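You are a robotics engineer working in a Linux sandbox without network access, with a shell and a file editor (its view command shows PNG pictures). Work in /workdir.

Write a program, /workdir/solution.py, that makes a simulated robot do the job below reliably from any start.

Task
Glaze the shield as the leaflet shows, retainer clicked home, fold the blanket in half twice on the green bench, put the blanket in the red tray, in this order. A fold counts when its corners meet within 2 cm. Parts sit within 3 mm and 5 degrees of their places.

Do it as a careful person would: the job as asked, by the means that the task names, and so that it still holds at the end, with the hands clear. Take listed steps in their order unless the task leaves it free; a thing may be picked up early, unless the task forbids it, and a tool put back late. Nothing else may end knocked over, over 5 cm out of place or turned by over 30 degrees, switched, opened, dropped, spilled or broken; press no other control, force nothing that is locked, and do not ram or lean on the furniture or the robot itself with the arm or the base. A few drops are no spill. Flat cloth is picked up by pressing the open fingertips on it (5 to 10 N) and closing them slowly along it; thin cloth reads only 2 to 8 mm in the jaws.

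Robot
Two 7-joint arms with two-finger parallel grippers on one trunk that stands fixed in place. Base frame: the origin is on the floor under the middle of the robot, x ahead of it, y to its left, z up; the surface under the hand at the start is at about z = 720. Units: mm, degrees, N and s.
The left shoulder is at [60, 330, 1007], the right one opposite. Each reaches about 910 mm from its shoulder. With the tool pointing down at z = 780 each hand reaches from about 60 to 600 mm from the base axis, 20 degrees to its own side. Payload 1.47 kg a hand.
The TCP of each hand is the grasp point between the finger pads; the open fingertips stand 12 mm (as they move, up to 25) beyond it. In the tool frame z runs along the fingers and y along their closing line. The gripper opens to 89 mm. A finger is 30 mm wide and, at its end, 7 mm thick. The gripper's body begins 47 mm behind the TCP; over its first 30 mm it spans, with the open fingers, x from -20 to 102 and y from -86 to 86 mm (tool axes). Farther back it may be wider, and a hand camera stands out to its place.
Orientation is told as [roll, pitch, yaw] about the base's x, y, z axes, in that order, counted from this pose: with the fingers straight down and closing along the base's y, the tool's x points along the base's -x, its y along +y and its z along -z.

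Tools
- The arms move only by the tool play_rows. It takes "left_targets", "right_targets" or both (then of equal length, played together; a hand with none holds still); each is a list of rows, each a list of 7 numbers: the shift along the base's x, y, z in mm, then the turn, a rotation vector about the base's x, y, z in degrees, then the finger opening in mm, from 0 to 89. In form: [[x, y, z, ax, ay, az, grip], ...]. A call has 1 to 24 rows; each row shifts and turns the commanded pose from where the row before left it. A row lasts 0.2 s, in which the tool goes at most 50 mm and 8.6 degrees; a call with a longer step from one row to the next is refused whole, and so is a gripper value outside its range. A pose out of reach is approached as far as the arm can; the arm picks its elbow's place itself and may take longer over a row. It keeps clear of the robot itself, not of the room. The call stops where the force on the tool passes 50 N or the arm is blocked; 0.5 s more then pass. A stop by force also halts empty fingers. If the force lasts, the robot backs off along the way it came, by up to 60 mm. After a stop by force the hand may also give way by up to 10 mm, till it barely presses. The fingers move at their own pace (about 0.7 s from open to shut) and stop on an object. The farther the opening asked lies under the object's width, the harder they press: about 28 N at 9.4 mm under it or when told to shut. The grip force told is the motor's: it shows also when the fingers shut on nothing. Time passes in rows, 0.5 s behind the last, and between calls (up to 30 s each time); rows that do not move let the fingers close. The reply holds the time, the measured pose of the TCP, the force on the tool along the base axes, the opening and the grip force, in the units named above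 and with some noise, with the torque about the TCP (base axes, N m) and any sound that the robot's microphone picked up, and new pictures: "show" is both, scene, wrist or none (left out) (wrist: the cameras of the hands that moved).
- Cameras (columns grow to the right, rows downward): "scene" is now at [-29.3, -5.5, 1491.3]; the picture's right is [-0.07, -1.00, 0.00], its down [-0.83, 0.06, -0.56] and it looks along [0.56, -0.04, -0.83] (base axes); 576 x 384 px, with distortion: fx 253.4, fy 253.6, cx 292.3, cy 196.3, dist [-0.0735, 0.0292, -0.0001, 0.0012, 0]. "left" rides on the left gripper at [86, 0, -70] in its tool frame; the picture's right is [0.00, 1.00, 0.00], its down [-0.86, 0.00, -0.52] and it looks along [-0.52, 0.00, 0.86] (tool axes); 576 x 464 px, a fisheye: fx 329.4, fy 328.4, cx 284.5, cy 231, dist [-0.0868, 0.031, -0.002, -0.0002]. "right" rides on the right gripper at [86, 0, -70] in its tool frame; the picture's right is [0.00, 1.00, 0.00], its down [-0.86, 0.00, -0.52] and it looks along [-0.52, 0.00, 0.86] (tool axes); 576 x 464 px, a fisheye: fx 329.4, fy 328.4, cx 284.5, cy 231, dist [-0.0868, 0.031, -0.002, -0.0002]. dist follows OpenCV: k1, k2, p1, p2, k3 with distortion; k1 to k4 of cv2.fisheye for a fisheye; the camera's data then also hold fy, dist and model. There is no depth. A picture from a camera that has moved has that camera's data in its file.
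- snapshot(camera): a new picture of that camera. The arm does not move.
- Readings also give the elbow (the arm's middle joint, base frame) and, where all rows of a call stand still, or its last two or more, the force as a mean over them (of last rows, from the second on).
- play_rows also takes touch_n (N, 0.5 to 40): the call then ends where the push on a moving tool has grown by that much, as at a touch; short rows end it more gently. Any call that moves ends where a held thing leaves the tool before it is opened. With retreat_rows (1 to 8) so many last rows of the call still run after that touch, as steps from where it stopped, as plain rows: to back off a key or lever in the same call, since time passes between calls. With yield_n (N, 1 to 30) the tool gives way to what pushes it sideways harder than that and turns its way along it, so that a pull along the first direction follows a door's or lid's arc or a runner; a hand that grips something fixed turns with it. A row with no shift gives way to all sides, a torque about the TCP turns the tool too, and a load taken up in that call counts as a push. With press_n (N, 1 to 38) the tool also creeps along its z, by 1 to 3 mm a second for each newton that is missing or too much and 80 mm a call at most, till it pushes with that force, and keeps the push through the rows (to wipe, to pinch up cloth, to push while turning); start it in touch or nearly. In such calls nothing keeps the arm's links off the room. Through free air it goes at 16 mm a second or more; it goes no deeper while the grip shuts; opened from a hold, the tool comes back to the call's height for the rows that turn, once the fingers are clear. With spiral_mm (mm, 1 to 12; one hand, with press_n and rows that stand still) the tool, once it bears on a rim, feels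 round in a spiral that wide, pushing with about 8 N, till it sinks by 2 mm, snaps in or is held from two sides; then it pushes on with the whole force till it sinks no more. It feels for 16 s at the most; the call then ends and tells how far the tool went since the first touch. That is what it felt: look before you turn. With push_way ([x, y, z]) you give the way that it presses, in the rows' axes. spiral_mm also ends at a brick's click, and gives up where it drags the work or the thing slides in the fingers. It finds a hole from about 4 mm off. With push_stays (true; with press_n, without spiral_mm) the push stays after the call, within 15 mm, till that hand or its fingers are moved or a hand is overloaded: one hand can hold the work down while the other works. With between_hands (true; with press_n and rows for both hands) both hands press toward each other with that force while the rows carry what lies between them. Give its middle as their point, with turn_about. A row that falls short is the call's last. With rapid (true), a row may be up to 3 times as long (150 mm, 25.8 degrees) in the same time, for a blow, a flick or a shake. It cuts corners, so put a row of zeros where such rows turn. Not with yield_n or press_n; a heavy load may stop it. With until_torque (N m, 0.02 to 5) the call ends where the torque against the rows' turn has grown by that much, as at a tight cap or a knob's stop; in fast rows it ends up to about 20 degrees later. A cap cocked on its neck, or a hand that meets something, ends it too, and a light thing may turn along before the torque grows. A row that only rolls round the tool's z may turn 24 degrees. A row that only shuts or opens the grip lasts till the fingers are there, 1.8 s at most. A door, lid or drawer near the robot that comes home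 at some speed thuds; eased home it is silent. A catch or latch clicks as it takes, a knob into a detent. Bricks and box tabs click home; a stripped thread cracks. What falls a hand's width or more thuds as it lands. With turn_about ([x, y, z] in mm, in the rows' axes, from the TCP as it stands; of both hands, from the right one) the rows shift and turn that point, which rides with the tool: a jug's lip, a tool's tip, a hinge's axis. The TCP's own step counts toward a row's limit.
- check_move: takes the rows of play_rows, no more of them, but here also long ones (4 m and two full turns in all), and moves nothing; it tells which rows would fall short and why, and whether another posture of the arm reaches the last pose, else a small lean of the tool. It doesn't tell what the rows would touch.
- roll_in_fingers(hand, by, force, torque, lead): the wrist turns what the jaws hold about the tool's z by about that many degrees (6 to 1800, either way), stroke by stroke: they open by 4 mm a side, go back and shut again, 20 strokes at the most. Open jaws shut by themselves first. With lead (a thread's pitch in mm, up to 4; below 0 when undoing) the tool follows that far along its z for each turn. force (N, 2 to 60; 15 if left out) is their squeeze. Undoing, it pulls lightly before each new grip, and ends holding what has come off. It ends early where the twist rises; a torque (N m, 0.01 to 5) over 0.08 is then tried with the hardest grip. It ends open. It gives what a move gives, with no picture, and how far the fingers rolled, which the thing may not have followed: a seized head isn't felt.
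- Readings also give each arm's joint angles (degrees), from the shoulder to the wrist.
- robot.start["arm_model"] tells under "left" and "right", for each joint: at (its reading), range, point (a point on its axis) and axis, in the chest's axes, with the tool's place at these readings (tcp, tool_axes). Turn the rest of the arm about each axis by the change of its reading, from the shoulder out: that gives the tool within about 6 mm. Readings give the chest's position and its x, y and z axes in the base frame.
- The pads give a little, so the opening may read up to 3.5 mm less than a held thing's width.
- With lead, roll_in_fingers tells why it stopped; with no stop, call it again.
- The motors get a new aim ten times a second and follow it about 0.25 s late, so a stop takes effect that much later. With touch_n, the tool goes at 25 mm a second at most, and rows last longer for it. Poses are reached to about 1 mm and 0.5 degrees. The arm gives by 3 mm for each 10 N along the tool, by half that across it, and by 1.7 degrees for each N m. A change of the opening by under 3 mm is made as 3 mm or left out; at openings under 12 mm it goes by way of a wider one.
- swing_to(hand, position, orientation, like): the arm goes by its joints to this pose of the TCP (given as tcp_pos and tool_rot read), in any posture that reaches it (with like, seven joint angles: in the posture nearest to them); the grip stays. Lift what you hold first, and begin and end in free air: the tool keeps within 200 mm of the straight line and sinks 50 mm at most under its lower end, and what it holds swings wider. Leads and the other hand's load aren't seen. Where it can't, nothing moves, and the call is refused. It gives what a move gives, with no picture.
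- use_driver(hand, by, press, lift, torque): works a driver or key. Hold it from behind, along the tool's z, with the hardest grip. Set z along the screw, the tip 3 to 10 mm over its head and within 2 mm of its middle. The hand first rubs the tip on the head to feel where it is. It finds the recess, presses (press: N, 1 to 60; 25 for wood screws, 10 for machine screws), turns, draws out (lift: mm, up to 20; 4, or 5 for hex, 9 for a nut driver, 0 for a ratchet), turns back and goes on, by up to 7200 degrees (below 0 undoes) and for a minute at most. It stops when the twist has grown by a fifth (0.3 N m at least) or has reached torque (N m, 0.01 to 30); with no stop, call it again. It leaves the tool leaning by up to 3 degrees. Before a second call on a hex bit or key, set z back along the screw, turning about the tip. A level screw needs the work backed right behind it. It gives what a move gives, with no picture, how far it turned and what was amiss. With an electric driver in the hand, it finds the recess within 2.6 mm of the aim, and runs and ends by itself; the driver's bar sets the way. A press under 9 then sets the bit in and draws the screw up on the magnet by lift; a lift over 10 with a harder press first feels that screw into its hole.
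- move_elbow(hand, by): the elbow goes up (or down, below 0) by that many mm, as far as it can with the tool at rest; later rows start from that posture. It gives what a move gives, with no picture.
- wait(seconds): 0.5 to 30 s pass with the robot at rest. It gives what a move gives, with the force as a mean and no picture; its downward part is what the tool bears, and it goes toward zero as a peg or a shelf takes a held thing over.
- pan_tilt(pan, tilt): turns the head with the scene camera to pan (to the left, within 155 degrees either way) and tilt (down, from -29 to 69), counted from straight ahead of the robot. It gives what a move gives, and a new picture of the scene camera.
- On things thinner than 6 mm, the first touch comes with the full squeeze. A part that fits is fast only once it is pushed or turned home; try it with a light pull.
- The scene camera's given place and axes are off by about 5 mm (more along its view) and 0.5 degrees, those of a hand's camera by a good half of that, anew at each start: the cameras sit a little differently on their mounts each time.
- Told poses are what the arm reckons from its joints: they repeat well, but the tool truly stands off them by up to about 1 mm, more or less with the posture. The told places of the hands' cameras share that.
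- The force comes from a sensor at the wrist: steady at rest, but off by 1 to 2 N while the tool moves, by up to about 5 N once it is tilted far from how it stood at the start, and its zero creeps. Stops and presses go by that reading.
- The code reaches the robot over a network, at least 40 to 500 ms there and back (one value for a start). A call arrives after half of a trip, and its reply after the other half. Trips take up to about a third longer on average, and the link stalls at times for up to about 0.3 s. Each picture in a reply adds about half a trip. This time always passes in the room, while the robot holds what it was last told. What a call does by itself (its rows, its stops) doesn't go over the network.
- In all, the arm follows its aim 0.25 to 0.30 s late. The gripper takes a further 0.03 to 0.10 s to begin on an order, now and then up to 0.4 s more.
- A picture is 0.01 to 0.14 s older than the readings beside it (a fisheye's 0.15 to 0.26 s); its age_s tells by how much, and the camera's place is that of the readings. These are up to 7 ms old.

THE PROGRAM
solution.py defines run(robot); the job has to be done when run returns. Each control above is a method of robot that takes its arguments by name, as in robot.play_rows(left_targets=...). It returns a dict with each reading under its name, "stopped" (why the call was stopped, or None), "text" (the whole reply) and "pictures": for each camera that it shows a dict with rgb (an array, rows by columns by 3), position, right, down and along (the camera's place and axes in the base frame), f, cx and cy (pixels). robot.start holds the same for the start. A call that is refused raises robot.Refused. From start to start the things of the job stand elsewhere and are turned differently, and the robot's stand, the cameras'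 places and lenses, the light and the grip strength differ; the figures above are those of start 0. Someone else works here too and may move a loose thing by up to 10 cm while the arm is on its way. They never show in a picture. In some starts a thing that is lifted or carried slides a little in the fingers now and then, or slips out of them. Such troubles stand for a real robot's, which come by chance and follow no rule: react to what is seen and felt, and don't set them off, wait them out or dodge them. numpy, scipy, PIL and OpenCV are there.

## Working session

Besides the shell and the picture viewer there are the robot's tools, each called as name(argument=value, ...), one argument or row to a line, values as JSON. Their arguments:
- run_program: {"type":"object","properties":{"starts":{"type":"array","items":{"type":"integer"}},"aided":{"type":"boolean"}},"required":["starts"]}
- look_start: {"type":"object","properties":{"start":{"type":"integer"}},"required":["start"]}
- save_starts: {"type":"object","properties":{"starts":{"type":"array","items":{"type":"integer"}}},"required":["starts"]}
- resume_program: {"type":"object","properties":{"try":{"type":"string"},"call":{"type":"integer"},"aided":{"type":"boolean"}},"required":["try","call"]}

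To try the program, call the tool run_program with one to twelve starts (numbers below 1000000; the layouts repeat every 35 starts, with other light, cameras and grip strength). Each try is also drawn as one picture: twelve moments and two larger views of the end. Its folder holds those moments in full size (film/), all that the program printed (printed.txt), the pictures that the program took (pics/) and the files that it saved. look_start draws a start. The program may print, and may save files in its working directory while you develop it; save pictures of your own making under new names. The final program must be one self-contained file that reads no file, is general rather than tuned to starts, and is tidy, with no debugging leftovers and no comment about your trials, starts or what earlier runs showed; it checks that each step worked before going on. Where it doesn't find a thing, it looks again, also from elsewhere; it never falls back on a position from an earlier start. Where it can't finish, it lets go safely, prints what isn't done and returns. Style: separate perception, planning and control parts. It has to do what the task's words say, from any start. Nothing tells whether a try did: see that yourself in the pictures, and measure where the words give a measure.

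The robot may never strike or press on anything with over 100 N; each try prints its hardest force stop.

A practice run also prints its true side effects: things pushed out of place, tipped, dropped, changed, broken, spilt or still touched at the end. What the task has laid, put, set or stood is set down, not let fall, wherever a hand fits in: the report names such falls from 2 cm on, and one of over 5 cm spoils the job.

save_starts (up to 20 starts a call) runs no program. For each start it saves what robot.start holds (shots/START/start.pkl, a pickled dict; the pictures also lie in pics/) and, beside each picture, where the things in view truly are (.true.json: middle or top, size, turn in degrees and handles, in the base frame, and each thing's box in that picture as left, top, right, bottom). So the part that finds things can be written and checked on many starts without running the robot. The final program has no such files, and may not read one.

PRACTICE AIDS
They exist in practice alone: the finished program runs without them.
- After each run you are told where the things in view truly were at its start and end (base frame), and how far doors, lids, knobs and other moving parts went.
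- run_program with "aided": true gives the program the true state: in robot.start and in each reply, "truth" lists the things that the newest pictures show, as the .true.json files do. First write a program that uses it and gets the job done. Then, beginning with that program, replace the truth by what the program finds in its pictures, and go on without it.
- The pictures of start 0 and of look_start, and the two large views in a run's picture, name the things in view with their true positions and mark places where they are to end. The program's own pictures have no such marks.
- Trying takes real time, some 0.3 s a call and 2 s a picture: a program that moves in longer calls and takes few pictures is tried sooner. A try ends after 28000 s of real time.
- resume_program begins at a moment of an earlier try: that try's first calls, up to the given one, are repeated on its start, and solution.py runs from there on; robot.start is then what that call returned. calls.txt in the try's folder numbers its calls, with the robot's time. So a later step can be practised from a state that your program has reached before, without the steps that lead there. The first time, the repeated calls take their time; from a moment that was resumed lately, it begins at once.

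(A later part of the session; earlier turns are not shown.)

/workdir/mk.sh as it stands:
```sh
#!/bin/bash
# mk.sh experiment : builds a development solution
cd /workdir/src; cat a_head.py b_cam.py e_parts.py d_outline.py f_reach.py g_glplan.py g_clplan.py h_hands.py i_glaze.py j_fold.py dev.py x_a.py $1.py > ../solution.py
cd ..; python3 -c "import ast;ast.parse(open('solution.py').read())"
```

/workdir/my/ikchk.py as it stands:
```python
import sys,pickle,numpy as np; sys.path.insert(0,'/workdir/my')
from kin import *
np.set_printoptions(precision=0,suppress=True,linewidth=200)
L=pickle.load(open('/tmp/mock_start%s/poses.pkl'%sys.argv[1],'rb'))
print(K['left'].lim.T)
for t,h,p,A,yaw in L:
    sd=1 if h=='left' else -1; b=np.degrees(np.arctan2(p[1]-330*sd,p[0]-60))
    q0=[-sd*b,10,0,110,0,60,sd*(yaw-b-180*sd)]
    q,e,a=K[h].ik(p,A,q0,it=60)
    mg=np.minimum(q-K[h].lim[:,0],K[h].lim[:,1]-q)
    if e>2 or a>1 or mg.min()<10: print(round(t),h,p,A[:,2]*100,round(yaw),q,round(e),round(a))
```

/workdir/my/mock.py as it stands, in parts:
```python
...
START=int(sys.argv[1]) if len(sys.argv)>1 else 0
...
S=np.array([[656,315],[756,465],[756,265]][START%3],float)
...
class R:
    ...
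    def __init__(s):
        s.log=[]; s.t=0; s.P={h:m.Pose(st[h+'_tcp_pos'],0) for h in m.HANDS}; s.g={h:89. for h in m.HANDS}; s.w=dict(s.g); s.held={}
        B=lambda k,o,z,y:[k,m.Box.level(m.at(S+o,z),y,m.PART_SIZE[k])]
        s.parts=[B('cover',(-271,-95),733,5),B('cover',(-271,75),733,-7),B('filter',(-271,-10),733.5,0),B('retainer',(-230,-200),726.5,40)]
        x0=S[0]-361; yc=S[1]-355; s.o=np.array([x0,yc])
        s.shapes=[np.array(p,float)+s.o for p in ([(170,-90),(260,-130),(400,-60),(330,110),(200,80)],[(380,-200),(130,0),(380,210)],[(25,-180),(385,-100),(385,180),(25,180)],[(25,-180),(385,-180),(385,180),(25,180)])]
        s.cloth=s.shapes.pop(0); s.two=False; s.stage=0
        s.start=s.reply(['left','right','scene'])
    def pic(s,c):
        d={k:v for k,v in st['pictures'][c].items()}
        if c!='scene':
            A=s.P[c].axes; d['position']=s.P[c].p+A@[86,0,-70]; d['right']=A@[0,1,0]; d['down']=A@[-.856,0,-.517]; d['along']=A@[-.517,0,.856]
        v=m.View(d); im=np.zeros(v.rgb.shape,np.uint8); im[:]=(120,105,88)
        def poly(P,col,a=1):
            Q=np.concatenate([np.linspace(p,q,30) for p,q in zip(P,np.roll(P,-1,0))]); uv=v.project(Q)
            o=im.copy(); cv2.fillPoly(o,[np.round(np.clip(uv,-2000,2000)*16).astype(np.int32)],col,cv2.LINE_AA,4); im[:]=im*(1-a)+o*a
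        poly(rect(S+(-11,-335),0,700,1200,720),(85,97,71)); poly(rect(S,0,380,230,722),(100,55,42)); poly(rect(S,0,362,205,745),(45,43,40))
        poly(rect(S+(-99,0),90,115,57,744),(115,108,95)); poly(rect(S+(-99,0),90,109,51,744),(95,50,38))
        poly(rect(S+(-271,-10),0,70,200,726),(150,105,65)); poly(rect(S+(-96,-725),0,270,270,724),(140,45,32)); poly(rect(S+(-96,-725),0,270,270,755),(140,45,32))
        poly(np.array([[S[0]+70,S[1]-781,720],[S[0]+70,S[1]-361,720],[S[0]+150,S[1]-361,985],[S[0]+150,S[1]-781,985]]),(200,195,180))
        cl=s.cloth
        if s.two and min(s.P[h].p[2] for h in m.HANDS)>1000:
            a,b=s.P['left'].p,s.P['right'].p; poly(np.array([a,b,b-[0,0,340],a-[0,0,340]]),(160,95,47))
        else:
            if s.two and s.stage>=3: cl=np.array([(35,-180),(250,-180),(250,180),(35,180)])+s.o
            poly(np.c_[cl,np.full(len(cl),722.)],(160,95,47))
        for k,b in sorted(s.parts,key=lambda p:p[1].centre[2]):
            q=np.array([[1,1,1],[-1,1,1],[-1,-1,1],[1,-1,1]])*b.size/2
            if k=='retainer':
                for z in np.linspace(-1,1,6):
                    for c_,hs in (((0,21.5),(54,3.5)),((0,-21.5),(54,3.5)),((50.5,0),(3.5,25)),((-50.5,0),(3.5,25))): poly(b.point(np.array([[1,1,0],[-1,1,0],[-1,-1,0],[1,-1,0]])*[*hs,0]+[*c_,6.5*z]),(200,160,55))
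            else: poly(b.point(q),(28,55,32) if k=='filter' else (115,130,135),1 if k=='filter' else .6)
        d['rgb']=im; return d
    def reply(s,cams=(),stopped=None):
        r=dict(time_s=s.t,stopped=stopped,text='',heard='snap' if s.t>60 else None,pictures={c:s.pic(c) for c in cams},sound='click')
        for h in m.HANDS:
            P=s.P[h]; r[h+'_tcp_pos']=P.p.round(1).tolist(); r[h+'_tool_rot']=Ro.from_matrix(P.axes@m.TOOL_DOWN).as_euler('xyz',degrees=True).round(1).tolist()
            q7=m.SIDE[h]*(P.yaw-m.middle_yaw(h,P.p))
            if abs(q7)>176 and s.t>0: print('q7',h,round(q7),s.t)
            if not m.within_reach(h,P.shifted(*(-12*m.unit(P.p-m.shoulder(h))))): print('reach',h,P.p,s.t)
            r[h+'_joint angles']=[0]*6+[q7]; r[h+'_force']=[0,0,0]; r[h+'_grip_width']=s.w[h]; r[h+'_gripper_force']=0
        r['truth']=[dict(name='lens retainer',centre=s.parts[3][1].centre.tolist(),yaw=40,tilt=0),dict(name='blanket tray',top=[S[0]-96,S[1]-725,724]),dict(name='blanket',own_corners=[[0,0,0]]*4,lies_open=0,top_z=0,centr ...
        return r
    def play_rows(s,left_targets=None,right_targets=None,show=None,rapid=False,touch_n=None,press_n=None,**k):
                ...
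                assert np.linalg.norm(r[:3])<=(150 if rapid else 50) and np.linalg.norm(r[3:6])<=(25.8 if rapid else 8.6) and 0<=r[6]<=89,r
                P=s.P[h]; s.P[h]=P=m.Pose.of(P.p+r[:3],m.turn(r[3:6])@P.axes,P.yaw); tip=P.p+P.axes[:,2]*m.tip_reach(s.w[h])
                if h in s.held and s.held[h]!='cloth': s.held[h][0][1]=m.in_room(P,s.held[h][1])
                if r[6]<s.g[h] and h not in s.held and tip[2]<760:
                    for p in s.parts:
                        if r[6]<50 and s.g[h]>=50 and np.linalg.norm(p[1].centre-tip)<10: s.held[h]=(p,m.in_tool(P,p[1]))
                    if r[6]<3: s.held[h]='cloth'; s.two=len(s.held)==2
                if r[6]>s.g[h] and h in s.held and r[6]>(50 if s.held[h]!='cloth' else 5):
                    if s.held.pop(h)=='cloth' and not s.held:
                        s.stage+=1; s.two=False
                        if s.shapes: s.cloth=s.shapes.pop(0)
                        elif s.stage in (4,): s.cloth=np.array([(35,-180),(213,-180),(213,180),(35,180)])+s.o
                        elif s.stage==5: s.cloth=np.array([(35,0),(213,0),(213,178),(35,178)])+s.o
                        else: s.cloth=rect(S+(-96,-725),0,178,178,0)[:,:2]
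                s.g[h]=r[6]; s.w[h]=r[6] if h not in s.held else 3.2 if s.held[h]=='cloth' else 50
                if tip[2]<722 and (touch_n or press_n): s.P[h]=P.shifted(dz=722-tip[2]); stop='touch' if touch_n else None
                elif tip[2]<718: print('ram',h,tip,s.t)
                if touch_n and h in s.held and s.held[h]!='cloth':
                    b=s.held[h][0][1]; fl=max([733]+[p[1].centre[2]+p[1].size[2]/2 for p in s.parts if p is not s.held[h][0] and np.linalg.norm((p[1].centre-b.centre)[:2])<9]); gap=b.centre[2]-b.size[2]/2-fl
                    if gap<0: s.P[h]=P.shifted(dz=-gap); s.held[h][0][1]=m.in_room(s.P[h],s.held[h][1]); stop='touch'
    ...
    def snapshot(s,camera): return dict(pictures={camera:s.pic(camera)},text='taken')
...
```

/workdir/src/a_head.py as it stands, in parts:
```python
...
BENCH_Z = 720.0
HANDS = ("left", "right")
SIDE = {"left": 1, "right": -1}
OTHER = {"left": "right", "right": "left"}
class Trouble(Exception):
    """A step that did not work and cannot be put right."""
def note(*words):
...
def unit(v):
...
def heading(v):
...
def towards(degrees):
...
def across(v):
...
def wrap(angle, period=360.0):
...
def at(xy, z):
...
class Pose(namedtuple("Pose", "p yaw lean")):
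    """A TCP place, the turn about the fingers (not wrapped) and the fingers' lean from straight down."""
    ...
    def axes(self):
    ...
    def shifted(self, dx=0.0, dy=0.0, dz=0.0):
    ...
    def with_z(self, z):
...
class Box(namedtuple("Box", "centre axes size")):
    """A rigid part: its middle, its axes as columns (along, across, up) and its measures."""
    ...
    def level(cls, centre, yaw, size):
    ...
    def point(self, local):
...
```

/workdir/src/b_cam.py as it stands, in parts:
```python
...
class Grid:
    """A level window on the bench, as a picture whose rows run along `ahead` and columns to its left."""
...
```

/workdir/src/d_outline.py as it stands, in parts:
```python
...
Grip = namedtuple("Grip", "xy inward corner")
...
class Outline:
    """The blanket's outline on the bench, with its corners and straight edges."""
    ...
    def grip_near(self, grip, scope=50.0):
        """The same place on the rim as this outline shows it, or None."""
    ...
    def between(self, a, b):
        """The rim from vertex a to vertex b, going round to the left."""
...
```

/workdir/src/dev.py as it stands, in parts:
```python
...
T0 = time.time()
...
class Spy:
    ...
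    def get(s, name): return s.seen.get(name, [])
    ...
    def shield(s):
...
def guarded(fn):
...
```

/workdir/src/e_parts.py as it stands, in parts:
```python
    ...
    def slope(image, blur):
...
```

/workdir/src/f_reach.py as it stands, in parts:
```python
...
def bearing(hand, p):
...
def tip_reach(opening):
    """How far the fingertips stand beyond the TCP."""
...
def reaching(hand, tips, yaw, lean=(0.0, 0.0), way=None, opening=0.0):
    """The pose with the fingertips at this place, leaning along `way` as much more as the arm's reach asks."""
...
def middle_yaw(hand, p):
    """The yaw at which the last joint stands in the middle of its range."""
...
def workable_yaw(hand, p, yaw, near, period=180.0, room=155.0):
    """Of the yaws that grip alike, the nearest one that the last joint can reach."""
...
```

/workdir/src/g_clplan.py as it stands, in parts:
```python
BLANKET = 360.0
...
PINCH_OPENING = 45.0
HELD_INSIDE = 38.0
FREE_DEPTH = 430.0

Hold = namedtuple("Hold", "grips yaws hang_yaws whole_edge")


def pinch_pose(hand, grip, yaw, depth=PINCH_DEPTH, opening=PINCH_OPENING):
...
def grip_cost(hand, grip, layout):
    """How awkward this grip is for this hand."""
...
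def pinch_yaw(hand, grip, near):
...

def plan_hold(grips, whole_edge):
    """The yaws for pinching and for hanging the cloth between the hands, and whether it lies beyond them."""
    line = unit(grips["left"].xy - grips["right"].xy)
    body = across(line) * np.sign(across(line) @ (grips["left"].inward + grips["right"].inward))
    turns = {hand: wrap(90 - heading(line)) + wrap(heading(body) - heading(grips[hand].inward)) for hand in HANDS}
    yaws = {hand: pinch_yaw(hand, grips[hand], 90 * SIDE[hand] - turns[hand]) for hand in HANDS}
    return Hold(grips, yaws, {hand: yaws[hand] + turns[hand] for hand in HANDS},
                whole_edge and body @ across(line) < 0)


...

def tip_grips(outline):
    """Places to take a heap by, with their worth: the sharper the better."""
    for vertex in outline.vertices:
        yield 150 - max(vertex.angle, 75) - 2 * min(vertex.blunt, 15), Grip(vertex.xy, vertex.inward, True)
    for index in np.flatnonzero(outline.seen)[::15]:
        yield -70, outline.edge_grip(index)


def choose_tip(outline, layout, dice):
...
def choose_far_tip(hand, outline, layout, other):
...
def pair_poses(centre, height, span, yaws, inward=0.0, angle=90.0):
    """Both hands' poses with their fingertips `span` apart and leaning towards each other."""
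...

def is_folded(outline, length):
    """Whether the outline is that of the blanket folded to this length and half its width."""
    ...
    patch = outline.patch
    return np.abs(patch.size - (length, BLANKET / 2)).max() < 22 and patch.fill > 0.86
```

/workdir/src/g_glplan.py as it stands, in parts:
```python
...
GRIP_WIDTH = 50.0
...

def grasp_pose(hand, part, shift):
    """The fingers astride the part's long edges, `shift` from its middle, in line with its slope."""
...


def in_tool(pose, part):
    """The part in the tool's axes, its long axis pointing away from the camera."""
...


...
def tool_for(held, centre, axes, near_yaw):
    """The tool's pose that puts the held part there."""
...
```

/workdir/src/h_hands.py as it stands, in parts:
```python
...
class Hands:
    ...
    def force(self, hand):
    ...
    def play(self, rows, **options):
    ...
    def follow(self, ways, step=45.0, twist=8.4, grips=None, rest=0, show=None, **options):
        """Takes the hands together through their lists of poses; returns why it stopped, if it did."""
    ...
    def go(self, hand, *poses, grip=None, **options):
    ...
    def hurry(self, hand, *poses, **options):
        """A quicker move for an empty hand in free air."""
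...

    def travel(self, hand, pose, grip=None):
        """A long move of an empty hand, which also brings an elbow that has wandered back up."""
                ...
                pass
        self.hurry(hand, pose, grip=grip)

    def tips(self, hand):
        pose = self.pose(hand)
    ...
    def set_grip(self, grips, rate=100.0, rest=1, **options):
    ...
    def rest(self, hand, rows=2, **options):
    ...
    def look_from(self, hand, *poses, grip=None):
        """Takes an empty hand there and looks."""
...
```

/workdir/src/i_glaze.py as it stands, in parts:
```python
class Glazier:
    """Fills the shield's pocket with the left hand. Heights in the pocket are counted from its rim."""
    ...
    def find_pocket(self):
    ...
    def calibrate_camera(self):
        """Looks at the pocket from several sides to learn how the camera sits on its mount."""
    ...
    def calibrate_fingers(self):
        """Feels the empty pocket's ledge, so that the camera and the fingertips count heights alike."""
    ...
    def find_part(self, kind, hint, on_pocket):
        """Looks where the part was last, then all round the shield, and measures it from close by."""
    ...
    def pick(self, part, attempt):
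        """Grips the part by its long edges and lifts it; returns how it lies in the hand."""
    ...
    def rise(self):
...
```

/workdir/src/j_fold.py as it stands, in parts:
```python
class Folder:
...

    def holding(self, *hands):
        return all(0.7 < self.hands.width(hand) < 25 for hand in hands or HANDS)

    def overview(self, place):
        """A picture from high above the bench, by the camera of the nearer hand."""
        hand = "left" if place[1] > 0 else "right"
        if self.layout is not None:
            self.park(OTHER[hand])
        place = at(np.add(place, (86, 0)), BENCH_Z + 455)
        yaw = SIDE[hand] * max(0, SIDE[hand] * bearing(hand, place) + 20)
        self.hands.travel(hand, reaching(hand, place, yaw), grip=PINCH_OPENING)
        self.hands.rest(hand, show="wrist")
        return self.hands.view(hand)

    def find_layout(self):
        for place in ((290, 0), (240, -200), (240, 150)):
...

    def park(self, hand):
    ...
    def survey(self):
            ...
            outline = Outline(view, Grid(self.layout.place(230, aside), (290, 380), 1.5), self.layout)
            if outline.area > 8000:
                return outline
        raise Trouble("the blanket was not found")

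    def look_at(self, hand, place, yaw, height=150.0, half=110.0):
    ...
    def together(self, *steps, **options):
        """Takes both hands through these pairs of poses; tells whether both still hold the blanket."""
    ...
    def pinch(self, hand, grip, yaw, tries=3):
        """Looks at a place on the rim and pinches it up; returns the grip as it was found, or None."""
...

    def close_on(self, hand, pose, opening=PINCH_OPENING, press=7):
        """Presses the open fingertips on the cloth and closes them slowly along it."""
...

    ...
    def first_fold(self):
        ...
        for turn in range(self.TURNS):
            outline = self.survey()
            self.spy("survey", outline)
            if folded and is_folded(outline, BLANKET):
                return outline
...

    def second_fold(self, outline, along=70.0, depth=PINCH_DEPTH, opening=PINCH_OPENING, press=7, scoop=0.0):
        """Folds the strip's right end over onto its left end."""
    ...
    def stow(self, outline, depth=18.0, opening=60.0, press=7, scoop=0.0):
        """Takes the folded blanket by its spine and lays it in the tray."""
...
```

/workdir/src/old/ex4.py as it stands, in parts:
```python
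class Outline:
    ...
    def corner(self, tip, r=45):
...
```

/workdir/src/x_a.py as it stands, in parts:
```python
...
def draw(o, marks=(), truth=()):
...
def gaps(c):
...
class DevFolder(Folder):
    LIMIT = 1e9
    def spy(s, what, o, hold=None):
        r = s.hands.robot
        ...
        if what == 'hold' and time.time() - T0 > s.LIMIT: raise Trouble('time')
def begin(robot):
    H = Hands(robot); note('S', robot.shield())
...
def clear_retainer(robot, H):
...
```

View /workdir/my/a.png

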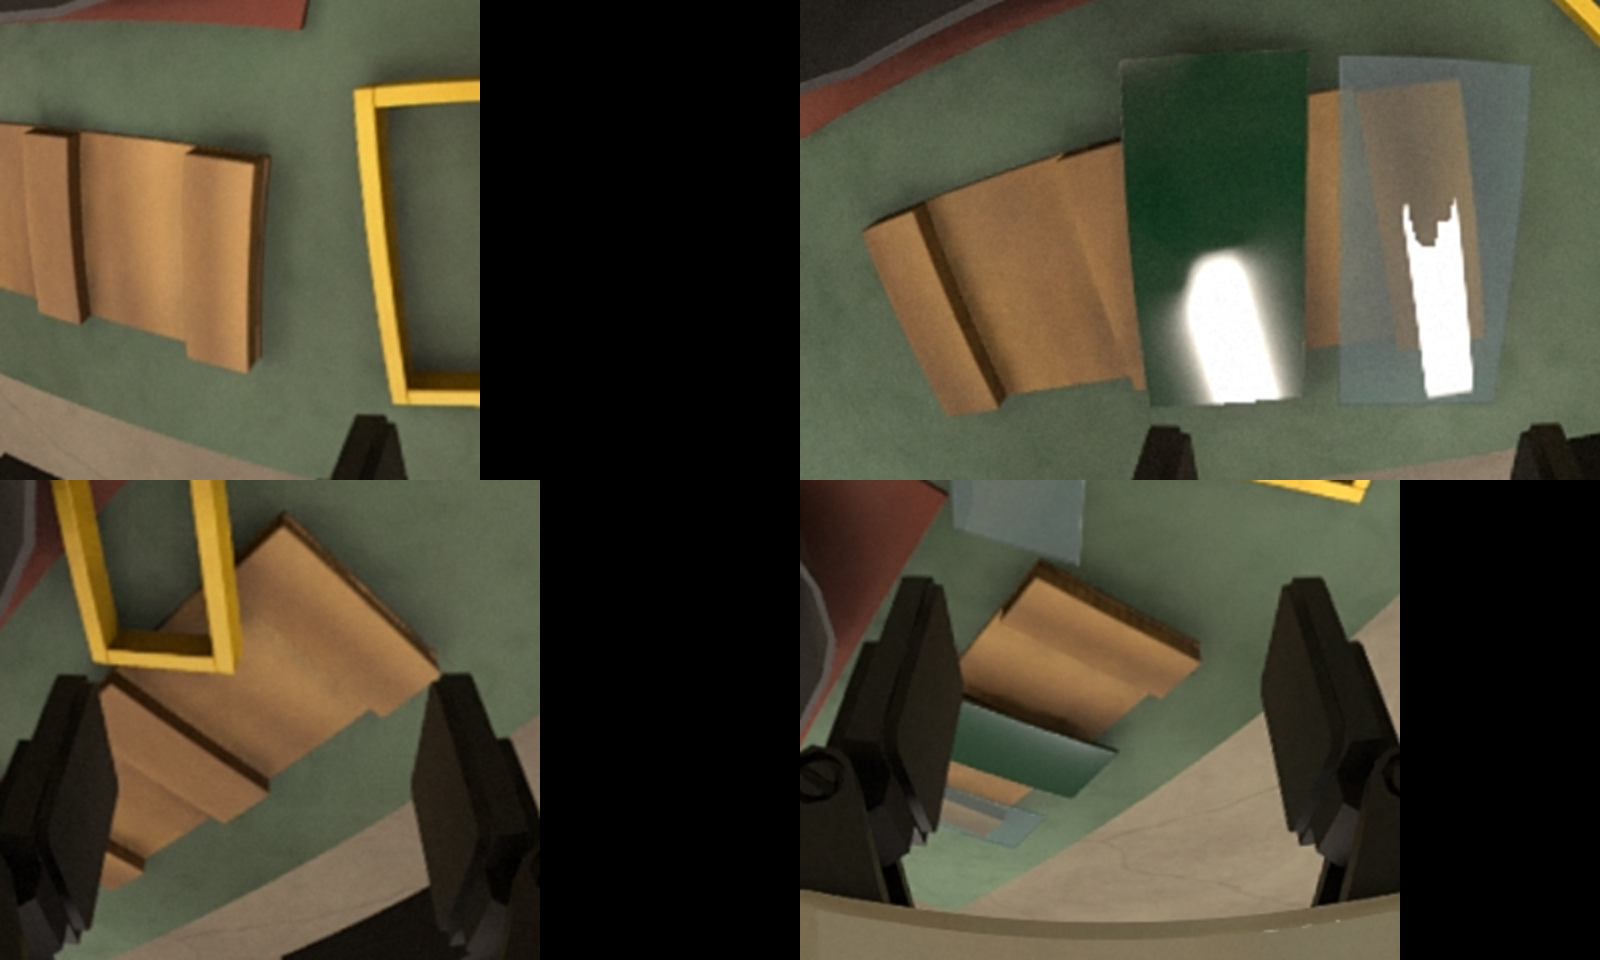

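```bash
cd /workdir; grep -oh '"name": "leaflet"[^}]*' shots/*/pics/*.true.json | head -2
python3 - <<'EOF'
s=open('src/g_clplan.py').read()
a=s.index('def plan_hold'); b=s.index('def tip_grips')
s=s[:a]+'''def choose_edge(outline, layout):
    """The grips at both corners of the near edge, if that lies whole, straight and smooth."""
    for a, b in itertools.permutations(outline.corners, 2):
        line, rim = b.xy - a.xy, outline.between(a, b) - a.xy
        if (abs(np.linalg.norm(line) - BLANKET) < 20 and abs(wrap(heading(line) + 90)) < 30
                and np.abs(rim @ across(unit(line))).max() < 16 and min(a.runs[0], b.runs[1]) > 60):
            grips = {"left": Grip(a.xy, a.inward, True), "right": Grip(b.xy, b.inward, True)}
            if max(grip_cost(hand, grips[hand], layout) for hand in HANDS) < 150:
                return grips
    return None


def choose_neighbour(hand, outline, layout, other):
    """The trailing corner that shares an edge with the corner in the other hand."""
    options = [(0.2 * min(sum(v.runs), 400) - abs(v.angle - 90) - 3 * v.blunt - 0.3 * (v.xy[0] - layout.front)
                - grip_cost(hand, Grip(v.xy, v.inward, True), layout), Grip(v.xy, v.inward, True))
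               for v in outline.vertices
               if 170 < np.linalg.norm(v.xy - other[:2]) < BLANKET + 12 and v.xy[0] < other[0] - 90 and v.angle < 130]
    return max(options, key=lambda option: option[0])[1] if options else None


'''+s[b:]
s=s.replace('''
Hold = namedtuple("Hold", "grips yaws hang_yaws whole_edge")
''','')
s=s.replace('''def is_folded(outline, length):''','''def is_folded(outline, length, slack=22):''').replace('.max() < 22 and','.max() < slack and')
open('src/g_clplan.py','w').write(s)

s=open('src/j_fold.py').read()
a=s.index('    def holding'); b=s.index('    def find_layout')
s=s[:a]+'''    def holding(self, *hands):
        return all(0.9 < self.hands.width(hand) < 25 for hand in hands or HANDS)

    def overview(self, place, hand=None, height=455.0):
        """A picture from high above the bench, by the camera of the nearer hand if none is named."""
        if hand is None:
            hand = "left" if place[1] > 0 else "right"
            if self.layout is not None:
                self.park(OTHER[hand])
        place = at(np.add(place, (86, 0)), BENCH_Z + height)
        yaw = SIDE[hand] * max(0, SIDE[hand] * bearing(hand, place) + 20)
        return self.hands.travel(hand, reaching(hand, place, yaw), grip=PINCH_OPENING, look=True)

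'''+s[b:]
a=s.index('    def close_on'); b=s.index('    def second_fold')
s=s[:a]+'''    CLOSING = 0

    def close_on(self, hand, pose, opening=PINCH_OPENING, press=7):
        """Presses the open fingertips on the cloth and closes them slowly along it."""
        hands = self.hands
        hands.go(hand, pose.shifted(dz=70), pose.shifted(dz=16), grip=opening, step=35)
        if np.linalg.norm(hands.pose(hand).p - pose.shifted(dz=16).p) < 12:
            hands.go(hand, pose.shifted(dz=-6), step=5, touch_n=3)
            if self.CLOSING:
                rows = [[*(0.6 * (-1) ** k * pose.axes[:, 0]), 0, 0, 0, width]
                        for k, width in enumerate([*np.linspace(opening, 0, 7)[1:], 0, 0, 0, 0])]
            else:
                rows = [[0] * 6 + [width] for width in np.linspace(opening, 0, 4)[1:]]
            hands.play({hand: rows}, press_n=press,
                       **({"push_way": [0, 0, -1]} if np.linalg.norm(pose.lean) > 5 else {}))
            hands.go(hand, hands.pose(hand).shifted(dz=28), step=15)
        note("pinch", hand, pose.p, pose.lean, hands.width(hand))
        if not self.holding(hand) or hands.width(hand) < 1.4:
            self.let_go(hand)
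        return self.holding(hand)

    def let_go(self, *hands):
        self.hands.set_grip({hand: PINCH_OPENING for hand in hands}, rate=25, rest=0)
        poses = {hand: self.hands.pose(hand) for hand in hands}
        self.hands.follow({hand: [reaching(hand, at(self.hands.tips(hand), max(pose.p[2] + 20, BENCH_Z + 130)), pose.yaw)]
                           for hand, pose in poses.items()})

    def free_hands(self):
        """Opens the hands that are shut on nothing; returns those that hold the blanket."""
        for hand in HANDS:
            if not self.holding(hand) and self.hands.grip[hand] < PINCH_OPENING:
                self.let_go(hand)
        return [hand for hand in HANDS if self.holding(hand)]

    def take_tip(self, dice):
        choice = choose_tip(self.survey(), self.layout, dice)
        if choice is not None:
            hand, grip = choice
            self.park(OTHER[hand])
            self.pinch(hand, grip, pinch_yaw(hand, grip, 90 * SIDE[hand]))

    def draw_out(self, holder):
        """Lifts the blanket by one hand and draws it out on the bench; returns the end that trails."""
        hands, free, side = self.hands, OTHER[holder], SIDE[holder]
        self.park(free)
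        way = [(self.layout.place(200, -90 * side), 230), (self.layout.place(190, -140 * side), 420),
               (self.layout.place(190, 190 * side), 140)]
        hands.go(holder, *(reaching(holder, at(place, BENCH_Z + height), 90 * side) for place, height in way))
        if not self.holding(holder):
            return None
        outline = self.look_at(free, self.layout.place(190, -90 * side), -90 * side, 240, 200)
        return choose_far_tip(free, outline, self.layout, hands.tips(holder))

    def hang(self, reach):
        """Lifts the blanket clear of the bench and draws it taut; returns the hands' distance, or None."""
        hands, goal = self.hands, self.layout.place(130)
        tips = {hand: hands.tips(hand) for hand in HANDS}
        line, centre = (tips["left"] - tips["right"])[:2], (tips["left"] + tips["right"])[:2] / 2
        span, start = max(np.linalg.norm(line) - 8, 170), {hand: hands.pose(hand).yaw for hand in HANDS}
        steps = [pair_poses(centre + share * (goal - centre), height, span,
                            {hand: start[hand] + share * (HANG_YAWS[hand] - start[hand]) for hand in HANDS},
                            15 + 15 * share, heading(line) + share * wrap(90 - heading(line)))
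                 for share, height in ((0.15, 150), (0.55, 290), (1.0, 390))]
        if not (self.together(*steps) and self.together(pair_poses(goal, 390, min(span + reach, 440), HANG_YAWS, 30),
                                                         step=5, touch_n=3)):
            return None
        span = np.linalg.norm(hands.tips("left") - hands.tips("right"))
        note("stretched", span, hands.force("left"), hands.force("right"))
        return span - 8

    def draw_over_edge(self, span, *ending):
        """Lets the blanket hang in front of the bench and draws it up over the edge, which smooths it."""
        way = ((-55, 390, 30), (-55, 240, 30), (60, 180, 30), (345, 120, 25), *ending)
        return self.together(*(pair_poses(self.layout.place(depth), height, span, HANG_YAWS, lean)
                               for depth, height, lean in way))

    def spread(self):
        """Goes from corner to corner of the blanket till a whole edge trails; returns the grips at its ends."""
        hands, draped = self.hands, False
        for turn in range(self.TURNS):
            self.spy("turn")
            holders = self.free_hands()
            if not holders:
                self.take_tip(lambda: self.random.uniform(0, 8 * turn))
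                draped = False
                continue
            holder, free, grip = holders[0], OTHER[holders[0]], None
            if draped:
                view = self.overview(self.layout.place(20, 60 * SIDE[free]), free, 370)
                outline = Outline(view, Grid(self.layout.place(200), (250, 300), 1.25), self.layout)
                edge = choose_edge(outline, self.layout)
                grip = choose_neighbour(free, outline, self.layout, hands.tips(holder))
                self.spy("survey", outline, list(edge.values()) if edge else [grip] if grip else [])
                if edge is not None:
                    self.let_go(holder)
                    return edge
            keeper, grip = (holder, self.draw_out(holder)) if grip is None else (free, grip)
            draped = False
            if grip is not None and self.pinch(free, grip, pinch_yaw(free, grip, HANG_YAWS[free])):
                span = self.hang(130)
                draped = span and self.draw_over_edge(span, (375, 30, 12))
                if draped:
                    self.let_go(OTHER[keeper])
        raise Trouble("the blanket could not be spread")

    def take_edge(self, grips):
        """Pinches both corners of the near edge."""
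        self.park("left")
        return all(self.pinch(hand, grips[hand], pinch_yaw(hand, grips[hand], 45 * SIDE[hand])) for hand in HANDS[::-1])

    def fold_back(self, span):
        """Brings the held edge back over the trailing one and sets corner on corner."""
        hands = self.hands
        turned = {hand: 45 * SIDE[hand] for hand in HANDS}
        if not self.together(pair_poses(self.layout.place(250), 115, span, HANG_YAWS, 20),
                             pair_poses(self.layout.place(145), 70, span, turned), step=35, rest=3, show="wrist"):
            return False
        self.spy("hover")
        corners = {}
        for hand in HANDS:
            expected = self.layout.place(55, SIDE[hand] * BLANKET / 2)
            outline = Outline(hands.view(hand), Grid(expected, 110, 1.0), self.layout)
            near = [v.xy for v in outline.corners
                    if np.linalg.norm(v.xy - expected) < 65 and v.inward @ towards(-45 * SIDE[hand]) > 0.9]
            note("target", hand, expected, [(v.xy, round(v.angle), round(v.blunt)) for v in outline.vertices])
            if near:
                corners[hand] = min(near, key=lambda xy: xy[0])
        if len(corners) < 2 or abs(np.linalg.norm(corners["left"] - corners["right"]) - BLANKET) > 22:
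            return False
        line = corners["left"] - corners["right"]
        centre = (corners["left"] + corners["right"]) / 2 - HELD_INSIDE * across(unit(line))
        turned = {hand: turned[hand] + heading(line) - 90 for hand in HANDS}
        self.together(*(pair_poses(centre, height, span + 2, turned, 0, heading(line)) for height in (35, 9)), step=15)
        self.spy("placed")
        self.let_go(*HANDS)
        return True

    def first_fold(self):
        for _ in range(4):
            span = self.take_edge(self.spread()) and self.hang(50)
            if span and self.draw_over_edge(span) and self.fold_back(span):
                outline = self.survey()
                self.spy("survey", outline)
                if is_folded(outline, BLANKET, 45):
                    return outline
            if self.holding():
                self.together(pair_poses(self.layout.place(200), 150, 250, HANG_YAWS, 20))
                self.let_go(max(HANDS, key=self.hands.width))
        raise Trouble("the blanket could not be folded")

    TURNS = 12

    def spy(self, *a):
        pass

'''+s[b:]
s=s.replace('''            if outline.area > 8000:
''','''            if outline.area > 8000:
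                self.spy("survey", outline)
''').replace('''                outline = self.survey()
                self.spy("survey", outline)
''','''                outline = self.survey()
''')
open('src/j_fold.py','w').write(s)
s=open('src/g_clplan.py').read()
s=s.replace('HELD_INSIDE = 38.0\n','HELD_INSIDE = 28.0\nHANG_YAWS = {"left": 90.0, "right": -90.0}\n')
open('src/g_clplan.py','w').write(s)
s=open('src/h_hands.py').read()
s=s.replace('''    def travel(self, hand, pose, grip=None):''','''    def travel(self, hand, pose, grip=None, look=False):''').replace('''        self.hurry(hand, pose, grip=grip)

    def tips''','''        return self.look_from(hand, pose, grip=grip) if look else self.hurry(hand, pose, grip=grip)

    def tips''')
open('src/h_hands.py','w').write(s)

s=open('src/g_glplan.py').read()
a=s.index('def grasp_pose'); b=s.index('def in_tool')
s=s[:a]+'''def grasp_pose(hand, part, shift, follow=0.0):
    """The fingers astride the part's long edges, `shift` from its middle, in line with its slope.

    `follow` is the share of the part's sideways tilt that the tool takes on."""
    pitch, roll = np.clip(np.degrees(np.arcsin(part.axes[2, :2])), -25, 25)
    uphill_back = part.yaw + 180 * (pitch > 0)
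    middle = middle_yaw(hand, part.centre)
    yaw = workable_yaw(hand, part.centre, part.yaw, middle + wrap(uphill_back - middle) * (abs(pitch) > 8))
    lean = towards(part.yaw) * pitch * (abs(pitch) > 2) + towards(part.yaw + 90) * roll * follow
    pose = Pose(part.point([shift, 0, 0]), yaw, lean)
    sink = max((part.point([shift, side, -part.size[2] / 2]) - pose.p) @ pose.axes[:, 2] for side in (-25, 25))
    sink += -5.0 if part.size[2] > 8 else 2.0
    return pose.shifted(*(pose.axes[:, 2] * (sink - tip_reach(GRIP_WIDTH))))


'''+s[b:]
open('src/g_glplan.py','w').write(s)
EOF
cat > src/x_11.py <<'EOF'

def truth_box(robot, H, name, near):
    H.robot.snapshot(camera='scene'); H.rest('left', show='wrist')
    t = min(robot.get(name), key=lambda t: np.linalg.norm(np.array(t['centre'][:2]) - near[:2]))
    return t
def try_grip(H, pose, opening=60, press=8, rate=6, to=38, deeper=6):
    back = -pose.axes[:, 2]
    H.go('left', pose.shifted(*(40 * back)), pose.shifted(*(8 * back)), grip=opening, step=30, rest=1)
    touched = H.go('left', pose.shifted(*(-deeper * back)), step=2.5, touch_n=3, rest=1)
    short = (H.pose('left').p - pose.p) @ back; tq = np.array(H.reply['left_ft_torque']) @ pose.axes
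    H.set_grip({'left': to}, rate=rate, **({'press_n': press} if press else {}))
    w1, f, dz = H.width('left'), H.force('left'), (H.pose('left').p - pose.p) @ back
    H.go('left', H.pose('left').shifted(dz=35), step=12)
    return 'touch %d short %.1f tq %s w1 %.1f F %s dz %.1f w2 %.1f' % (bool(touched), short, (tq * 100).round(0), w1, f, dz, H.width('left'))
def put(G, held, place, yaw):
    H = G.hands; pose = tool_for(held, place, turn([0, 0, yaw]), yaw)
    H.go('left', pose.with_z(790), pose.shifted(dz=14), step=35); H.go('left', pose.shifted(dz=-8), step=3, touch_n=3); H.set_grip({'left': 58}, rate=10); G.rise()
def slide(H, a, b, press=5):
    H.go('left', a.shifted(dz=30), a.shifted(dz=8), grip=24, step=30, rest=1); H.go('left', a.shifted(dz=-6), step=3, touch_n=3)
    H.go('left', b.with_z(H.pose('left').p[2]), step=12, twist=4, press_n=press); f = H.force('left')
    H.go('left', H.pose('left').shifted(dz=50)); return f
def lens_trials(robot, H, kind):
    G = Glazier(H); G.find_pocket(); G.calibrate_camera(); G.calibrate_fingers(); S = robot.shield()
    clear_retainer(robot, H)
    part = stand = G.find_part(kind, None, False); held = G.pick(part, 0); spot = at(S + (-270, -210), 721.3); put(G, held, spot, 180)
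    V = [dict(), dict(press=15), dict(press=4, opening=55), dict(press=0, opening=55), dict(press=25, to=44, rate=3, opening=56), dict(lean=15), dict(lean=15, press=15), dict(press=15, to=0, rate=100), dict(press=15, shift=50)]
    for k in range(40):
        if time.time() - T0 > 1750: return
        part = G.find_part(kind, spot, False); t = min(robot.get(kind + ' lens'), key=lambda t: np.linalg.norm(np.array(t['centre']) - part.centre))
        note('LIES', t['centre'], t['yaw'], t['tilt'])
        if k % 10 == 2 or np.linalg.norm((part.centre - spot)[:2]) > 40:
            y = workable_yaw('left', part.centre, part.yaw, 180)
            f = slide(H, Pose(part.centre + (0, 0, 25), y), Pose(spot + (15, 0, 0) if k % 10 != 2 else spot + (0, -30, 0), 180 if k % 10 != 2 else 200)); note('SLID', f); continue
        v = dict(V[(k - k // 10 - (k % 10 > 2)) % len(V)]); name = str(v)
        flat = Box.level(at(part.centre, G.rim_z - 24 + part.size[2] / 2), part.yaw, part.size); pose = grasp_pose('left', flat, v.pop('shift', 0))
        lean = v.pop('lean', 0)
        if lean: pose = reaching('left', at(part.centre, G.rim_z - 24 + 2) + at(towards(pose.yaw) * 14, 0), pose.yaw, towards(pose.yaw) * lean, opening=50)
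        r = try_grip(H, pose, **v); note('FLAT', name, r)
        if 43 < H.width('left') < 54:
            H.go('left', H.pose('left').shifted(dz=-30), step=15); H.go('left', H.pose('left').shifted(dz=-20), step=3, touch_n=3)
        H.set_grip({'left': 60}, rate=10); G.rise()
def rolled_trials(robot, H):
    G = Glazier(H); G.find_pocket(); G.calibrate_camera(); G.calibrate_fingers(); S = robot.shield()
    part = stand = G.find_part('cover', None, False); held = G.pick(part, 0); R = np.random.default_rng(START)
    V = [(0, 1.0), (54, 0.0), (0, 0.6), (-54, 0.0), (50, 1.0), (0, 0.0)]; n = 0
    for k in range(40):
        if G.holding():
            off = R.uniform(18, 45) * (1 if stand.centre[1] < S[1] else -1); y = 180 + R.uniform(-12, 12)
            spot = stand.centre + (R.uniform(-12, 12), off, 0); pose = tool_for(held, spot, turn([0, 0, y]), y)
            H.go('left', pose.with_z(790), pose.shifted(dz=10), step=35); H.set_grip({'left': 60}); G.rise(); note('DROP', off)
        if time.time() - T0 > 1750: return
        part = G.find_part('cover', spot, False); shift, follow = V[n % len(V)]; n += 1
        pose = grasp_pose('left', part, shift, follow); held = in_tool(pose, part)
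        note('ROLLED', (shift, follow), np.degrees(np.arcsin(part.axes[2, :2])), try_grip(H, pose, opening=58, deeper=0))
        if not G.holding(): H.set_grip({'left': 60}, rate=10); G.rise()
class F2(DevFolder):
    V = [(70, 16, 45, 7, 4), (70, 32, 45, 7, 0), (70, 16, 45, 7, 0), (70, 20, 70, 10, 3), (70, 10, 45, 14, 4), (70, 32, 45, 16, 0)]
    def second(s, outline):
        hands, patch = s.hands, outline.patch; r = hands.robot
        axis = patch.axis * np.sign(patch.axis[1]); back = -across(axis); s.park('left')
        for k in range(5):
            along, depth, opening, press, scoop = v = s.V[(START + k) % len(s.V)]
            ends = {hand: Grip(patch.centre + SIDE[hand] * axis * patch.size[0] / 2 + back * (along - patch.size[1] / 2), -SIDE[hand] * axis, False) for hand in HANDS}
            yaw = pinch_yaw('right', ends['right'], -180)
            grip = s.look_at('right', ends['right'].xy, yaw).grip_near(ends['right'], 35)
            if grip is None: note('no grip'); return False
            ok = s.close_on('right', reaching('right', at(grip.xy + depth * axis, BENCH_Z), yaw, scoop * axis, opening=opening), opening, press)
            if not ok: note('FOLD2', v, 'miss'); continue
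            hands.go('right', hands.pose('right').shifted(*(25 * axis), 45), rest=2, show='both'); c = r.corners(); up = np.sort(c[np.argsort(c[:, 1])[:2], 2])
            note('FOLD2', v, hands.width('right'), up, r.n)
            if hands.width('right') > 4.2 or up[0] > 735 or k == 4: break
            hands.go('right', reaching('right', at(grip.xy + 30 * axis, BENCH_Z + 12), yaw), step=25); s.let_go('right')
        end = s.look_at('left', ends['left'].xy, 180).grip_near(ends['left'], 40) or ends['left']
        s.park('left'); inside = 30
        goal, radius = end.xy - inside * axis, BLANKET / 2 - inside
        way = ((1.0, 0.85), (0.35, 0.55), (0.05, 0.3))
        hands.go('right', *(reaching('right', at(goal - axis * radius * b, BENCH_Z + radius * up), yaw) for b, up in way), reaching('right', at(goal, BENCH_Z + 13), yaw), step=25)
        note('goal2', end.xy, goal); s.spy('placed'); s.let_go('right'); return True
def experiment(robot):
    H = begin(robot)
    if START in (100, 101): return lens_trials(robot, H, 'cover' if START == 100 else 'filter')
    if START > 101: return rolled_trials(robot, H)
    clear_retainer(robot, H); F = F2(H); F.LIMIT = 1700; F.CLOSING = START % 2; F.find_layout()
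    o = F.first_fold()
    F.second(o)
    o = F.survey()
    if is_folded(o, BLANKET / 2, 60) and time.time() - T0 < 2300:
        F.stow(o, *[(18, 60, 7, 0), (14, 60, 10, 5), (30, 45, 7, 0)][START % 3]); F.look_at('right', F.layout.tray, -90, 250); F.spy('end')
run = guarded(experiment)
EOF
python3 - <<'EOF'
s=open('/workdir/src/x_a.py').read()
a=s.index('    def spy(s, what'); b=s.index('def begin')
s=s[:a]+'''    def spy(s, what, o=None, grips=()):
        r = s.hands.robot
        if what == 'turn':
            if time.time() - T0 > s.LIMIT: raise Trouble('time')
            return
        if what in ('placed', 'lifted'): s.hands.play({h: [[0] * 6 + [s.hands.grip[h]]] for h in HANDS}, show='both')
        try: c = r.corners()
        except Exception: c = np.zeros((0, 3))
        note('##', what, 'call', r.n, 't', s.hands.reply['time_s'], 'w', int(time.time() - T0), c.astype(int).tolist(), gaps(c) if len(c) else '', *([s.hands.tips(h).round() for h in HANDS] if what in ('placed', 'hover') else [o.patch.size, round(o.patch.fill, 2)] if what == 'survey' and o.area > 300 else []))
        if what == 'survey':
            os.makedirs('o', exist_ok=True); cv2.imwrite('o/%03d.png' % r.n, draw(o, [g.xy for g in grips], c))
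'''+s[b:]
open('/workdir/src/x_a.py','w').write(s)
s=open('/workdir/my/mock.py').read()
s=s.replace("if s.held.pop(h)=='cloth' and not s.held:","if s.held.pop(h)=='cloth' and (s.two or s.stage>=3):")
s=s.replace("[(25,-180),(385,-100),(385,180),(25,180)],[(25,-180),(385,-180),(385,180),(25,180)]","[(25,-180),(385,-180),(385,180),(25,180)]")
s=s.replace("if s.two and s.stage>=3","if s.two and s.stage>=2").replace("s.stage in (4,)","s.stage in (3,4)")
s=s.replace("r[h+'_force']=[0,0,0];","r[h+'_force']=[0,0,0]; r[h+'_ft_torque']=[0,0,0];")
s=s.replace("r['truth']=[dict(name='lens retainer'","r['truth']=[dict(name=k+' lens',centre=b.centre.tolist(),yaw=0,tilt=0) for k,b in s.parts]+[dict(name='lens retainer'")
open('/workdir/my/mock.py','w').write(s)
EOF
./mk.sh x_11; python3 my/mock.py 0 40 | cut -c1-150; python3 my/ikchk.py 0;  python3 my/mock.py 1 3; python3 my/ikchk.py 1
```

```text
"name": "leaflet", "centre": [838.0, -170.0, 853.0], "size": [420.0, 193.0, 265.0], "yaw": -86.0, "tilt": 0, "foot_top_z": [720.0, 985.0], "box": [-59, 280, 127, 468]
"name": "leaflet", "centre": [838.0, -170.0, 853.0], "size": [420.0, 193.0, 265.0], "yaw": -86.0, "tilt": 0, "foot_top_z": [720.0, 985.0], "box": [15, 273, 295, 450]
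S [656. 315.]
layout Layout(front=np.float64(293.99999999999994), left=np.float64(201.0), right=np.float64(-279.0), tray=array([ 573., -429.]))
## survey call 12 t 22.80 w 0 [[0, 0, 0], [0, 0, 0], [0, 0, 0], [0, 0, 0]] [0, 0, 0, 0, 0, 0] [228.5 219.9] 0.76
pinch left [610.3  41.7 743.1] [0. 0.] 3.20
pinch right [ 554.3 -138.2  743.1] [0. 0.] 3.20
together None [3.2, 3.2]
together None [3.2, 3.2]
stretched 419.49 [0. 0. 0.] [0. 0. 0.]
together None [3.2, 3.2]
## survey call 31 t 64.70 w 0 [[0, 0, 0], [0, 0, 0], [0, 0, 0], [0, 0, 0]] [0, 0, 0, 0, 0, 0] [322.7 321.2] 0.51
pinch right [456.9 -39.8 743.1] [0. 0.] 3.20
together None [3.2, 3.2]
together None [3.2, 3.2]
stretched 417.79 [0. 0. 0.] [0. 0. 0.]
together None [3.2, 3.2]
## survey call 42 t 88.80 w 0 [[0, 0, 0], [0, 0, 0], [0, 0, 0], [0, 0, 0]] [0, 0, 0, 0, 0, 0] [365.  363.7] 0.99
pinch right [ 343.5 -196.5  743.1] [0. 0.] 3.20
pinch left [341.9 118.2 743.1] [0. 0.] 3.20
together None [3.2, 3.2]
together None [3.2, 3.2]
stretched 356.59 [0. 0. 0.] [0. 0. 0.]
together None [3.2, 3.2]
together None [3.2, 3.2]
## hover call 59 t 120.50 w 1 [[0, 0, 0], [0, 0, 0], [0, 0, 0], [0, 0, 0]] [0, 0, 0, 0, 0, 0] [439. 135. 790.] [ 439. -213.  790.]
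target left [349. 141.] [(array([459., 140.]), 90, 1), (array([330., 140.]), 90, 1)]
target right [ 349. -219.] [(array([ 330., -220.]), 90, 1), (array([ 459., -220.]), 90, 1)]
together None [3.2, 3.2]
## placed call 61 t 123.70 w 1 [[0, 0, 0], [0, 0, 0], [0, 0, 0], [0, 0, 0]] [0, 0, 0, 0, 0, 0] [358. 135. 729.] [ 358. -215.  729.]
## survey call 65 t 129.70 w 1 [[0, 0, 0], [0, 0, 0], [0, 0, 0], [0, 0, 0]] [0, 0, 0, 0, 0, 0] [363.  181.5] 1.00
pinch right [ 398.6 -205.9  743.1] [0. 4.] 3.20
FOLD2 (70, 16, 45, 7, 4) 3.20 [0 0] 71
no grip
## survey call 76 t 148.20 w 1 [[0, 0, 0], [0, 0, 0], [0, 0, 0], [0, 0, 0]] [0, 0, 0, 0, 0, 0] [181.5 181.5] 0.99
tray Patch(centre=array([ 559.5, -409.5]), axis=array([0., 1.]), size=array([270., 270.]), fill=np.float64(0.9975308641975309))
pinch right [418.2 -22.2 740.6] [0. 0.] 3.20
## lifted call 84 t 162.20 w 1 [[0, 0, 0], [0, 0, 0], [0, 0, 0], [0, 0, 0]] [0, 0, 0, 0, 0, 0]
## end call 88 t 172.20 w 1 [[0, 0, 0], [0, 0, 0], [0, 0, 0], [0, 0, 0]] [0, 0, 0, 0, 0, 0]
time 172.2
[[-175. -116. -175.   -3. -175.  -95. -175.]
 [ 175.  118.  175.  181.  175.  178.  175.]]
pinch right [518.2 122.6 740.5] [0. 5.] 3.20
## lifted call 86 t 176.20 w 1 [[0, 0, 0], [0, 0, 0], [0, 0, 0], [0, 0, 0]] [0, 0, 0, 0, 0, 0]
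## end call 90 t 186.20 w 1 [[0, 0, 0], [0, 0, 0], [0, 0, 0], [0, 0, 0]] [0, 0, 0, 0, 0, 0]
time 186.20000000000002
[[-175. -116. -175.   -3. -175.  -95. -175.]
 [ 175.  118.  175.  181.  175.  178.  175.]]
```

```bash
cd /workdir; sed -i 's/for k in range(40):/for k in range(40 if os.getcwd()[:4] != "\/tmp" else 8):/' src/x_11.py; ./mk.sh x_11; (timeout 250 python3 my/mock.py 100 400 | grep "FLAT\|SLID\|Error\|File\|ram" | head -12) & (timeout 250 python3 my/mock.py 102 400 | grep "ROLLED\|Error\|File\|ram" | head -8); wait
```

```text
FLAT {} touch 1 short 2.0 tq [0. 0. 0.] w1 38.0 F [0. 0. 0.] dz 5.3 w2 38.0
FLAT {'press': 15} touch 1 short 2.0 tq [0. 0. 0.] w1 38.0 F [0. 0. 0.] dz 5.3 w2 38.0
SLID [0. 0. 0.]
FLAT {'press': 4, 'opening': 55} touch 1 short 3.0 tq [0. 0. 0.] w1 38.0 F [0. 0. 0.] dz 5.3 w2 38.0
FLAT {'press': 0, 'opening': 55} touch 1 short 3.0 tq [0. 0. 0.] w1 38.0 F [0. 0. 0.] dz 3.0 w2 38.0
FLAT {'press': 25, 'to': 44, 'rate': 3, 'opening': 56} touch 1 short 2.8 tq [0. 0. 0.] w1 44.0 F [0. 0. 0.] dz 4.6 w2 44.0
FLAT {'lean': 15} touch 1 short -2.1 tq [0. 0. 0.] w1 38.0 F [0. 0. 0.] dz 0.9 w2 38.0
FLAT {'lean': 15, 'press': 15} touch 1 short -2.1 tq [0. 0. 0.] w1 38.0 F [0. 0. 0.] dz 0.9 w2 38.0
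ROLLED (0, 1.0) [0.1 0. ] touch 0 short 0.1 tq [0. 0. 0.] w1 50.0 F [0. 0. 0.] dz 0.1 w2 50.0
ROLLED (54, 0.0) [ 0.  -0.2] touch 0 short -0.0 tq [0. 0. 0.] w1 38.0 F [0. 0. 0.] dz -0.0 w2 38.0
ROLLED (0, 0.6) [-0.1 -0.1] touch 0 short -0.0 tq [0. 0. 0.] w1 50.0 F [0. 0. 0.] dz -0.0 w2 50.0
ROLLED (-54, 0.0) [ 0.1 -0.2] touch 0 short 0.1 tq [0. 0. 0.] w1 38.0 F [0. 0. 0.] dz 0.1 w2 38.0
ROLLED (50, 1.0) [ 0.1 -0.2] touch 0 short 0.0 tq [0. 0. 0.] w1 38.0 F [0. 0. 0.] dz 0.0 w2 38.0
ROLLED (0, 0.0) [ 0.1 -0.2] touch 0 short 0.0 tq [0. 0. 0.] w1 50.0 F [0. 0. 0.] dz 0.0 w2 50.0
ROLLED (0, 1.0) [-0.  -0.3] touch 0 short 0.0 tq [0. 0. 0.] w1 50.0 F [0. 0. 0.] dz 0.0 w2 50.0
ROLLED (54, 0.0) [-0.   0.1] touch 0 short 0.1 tq [0. 0. 0.] w1 38.0 F [0. 0. 0.] dz 0.1 w2 38.0
```

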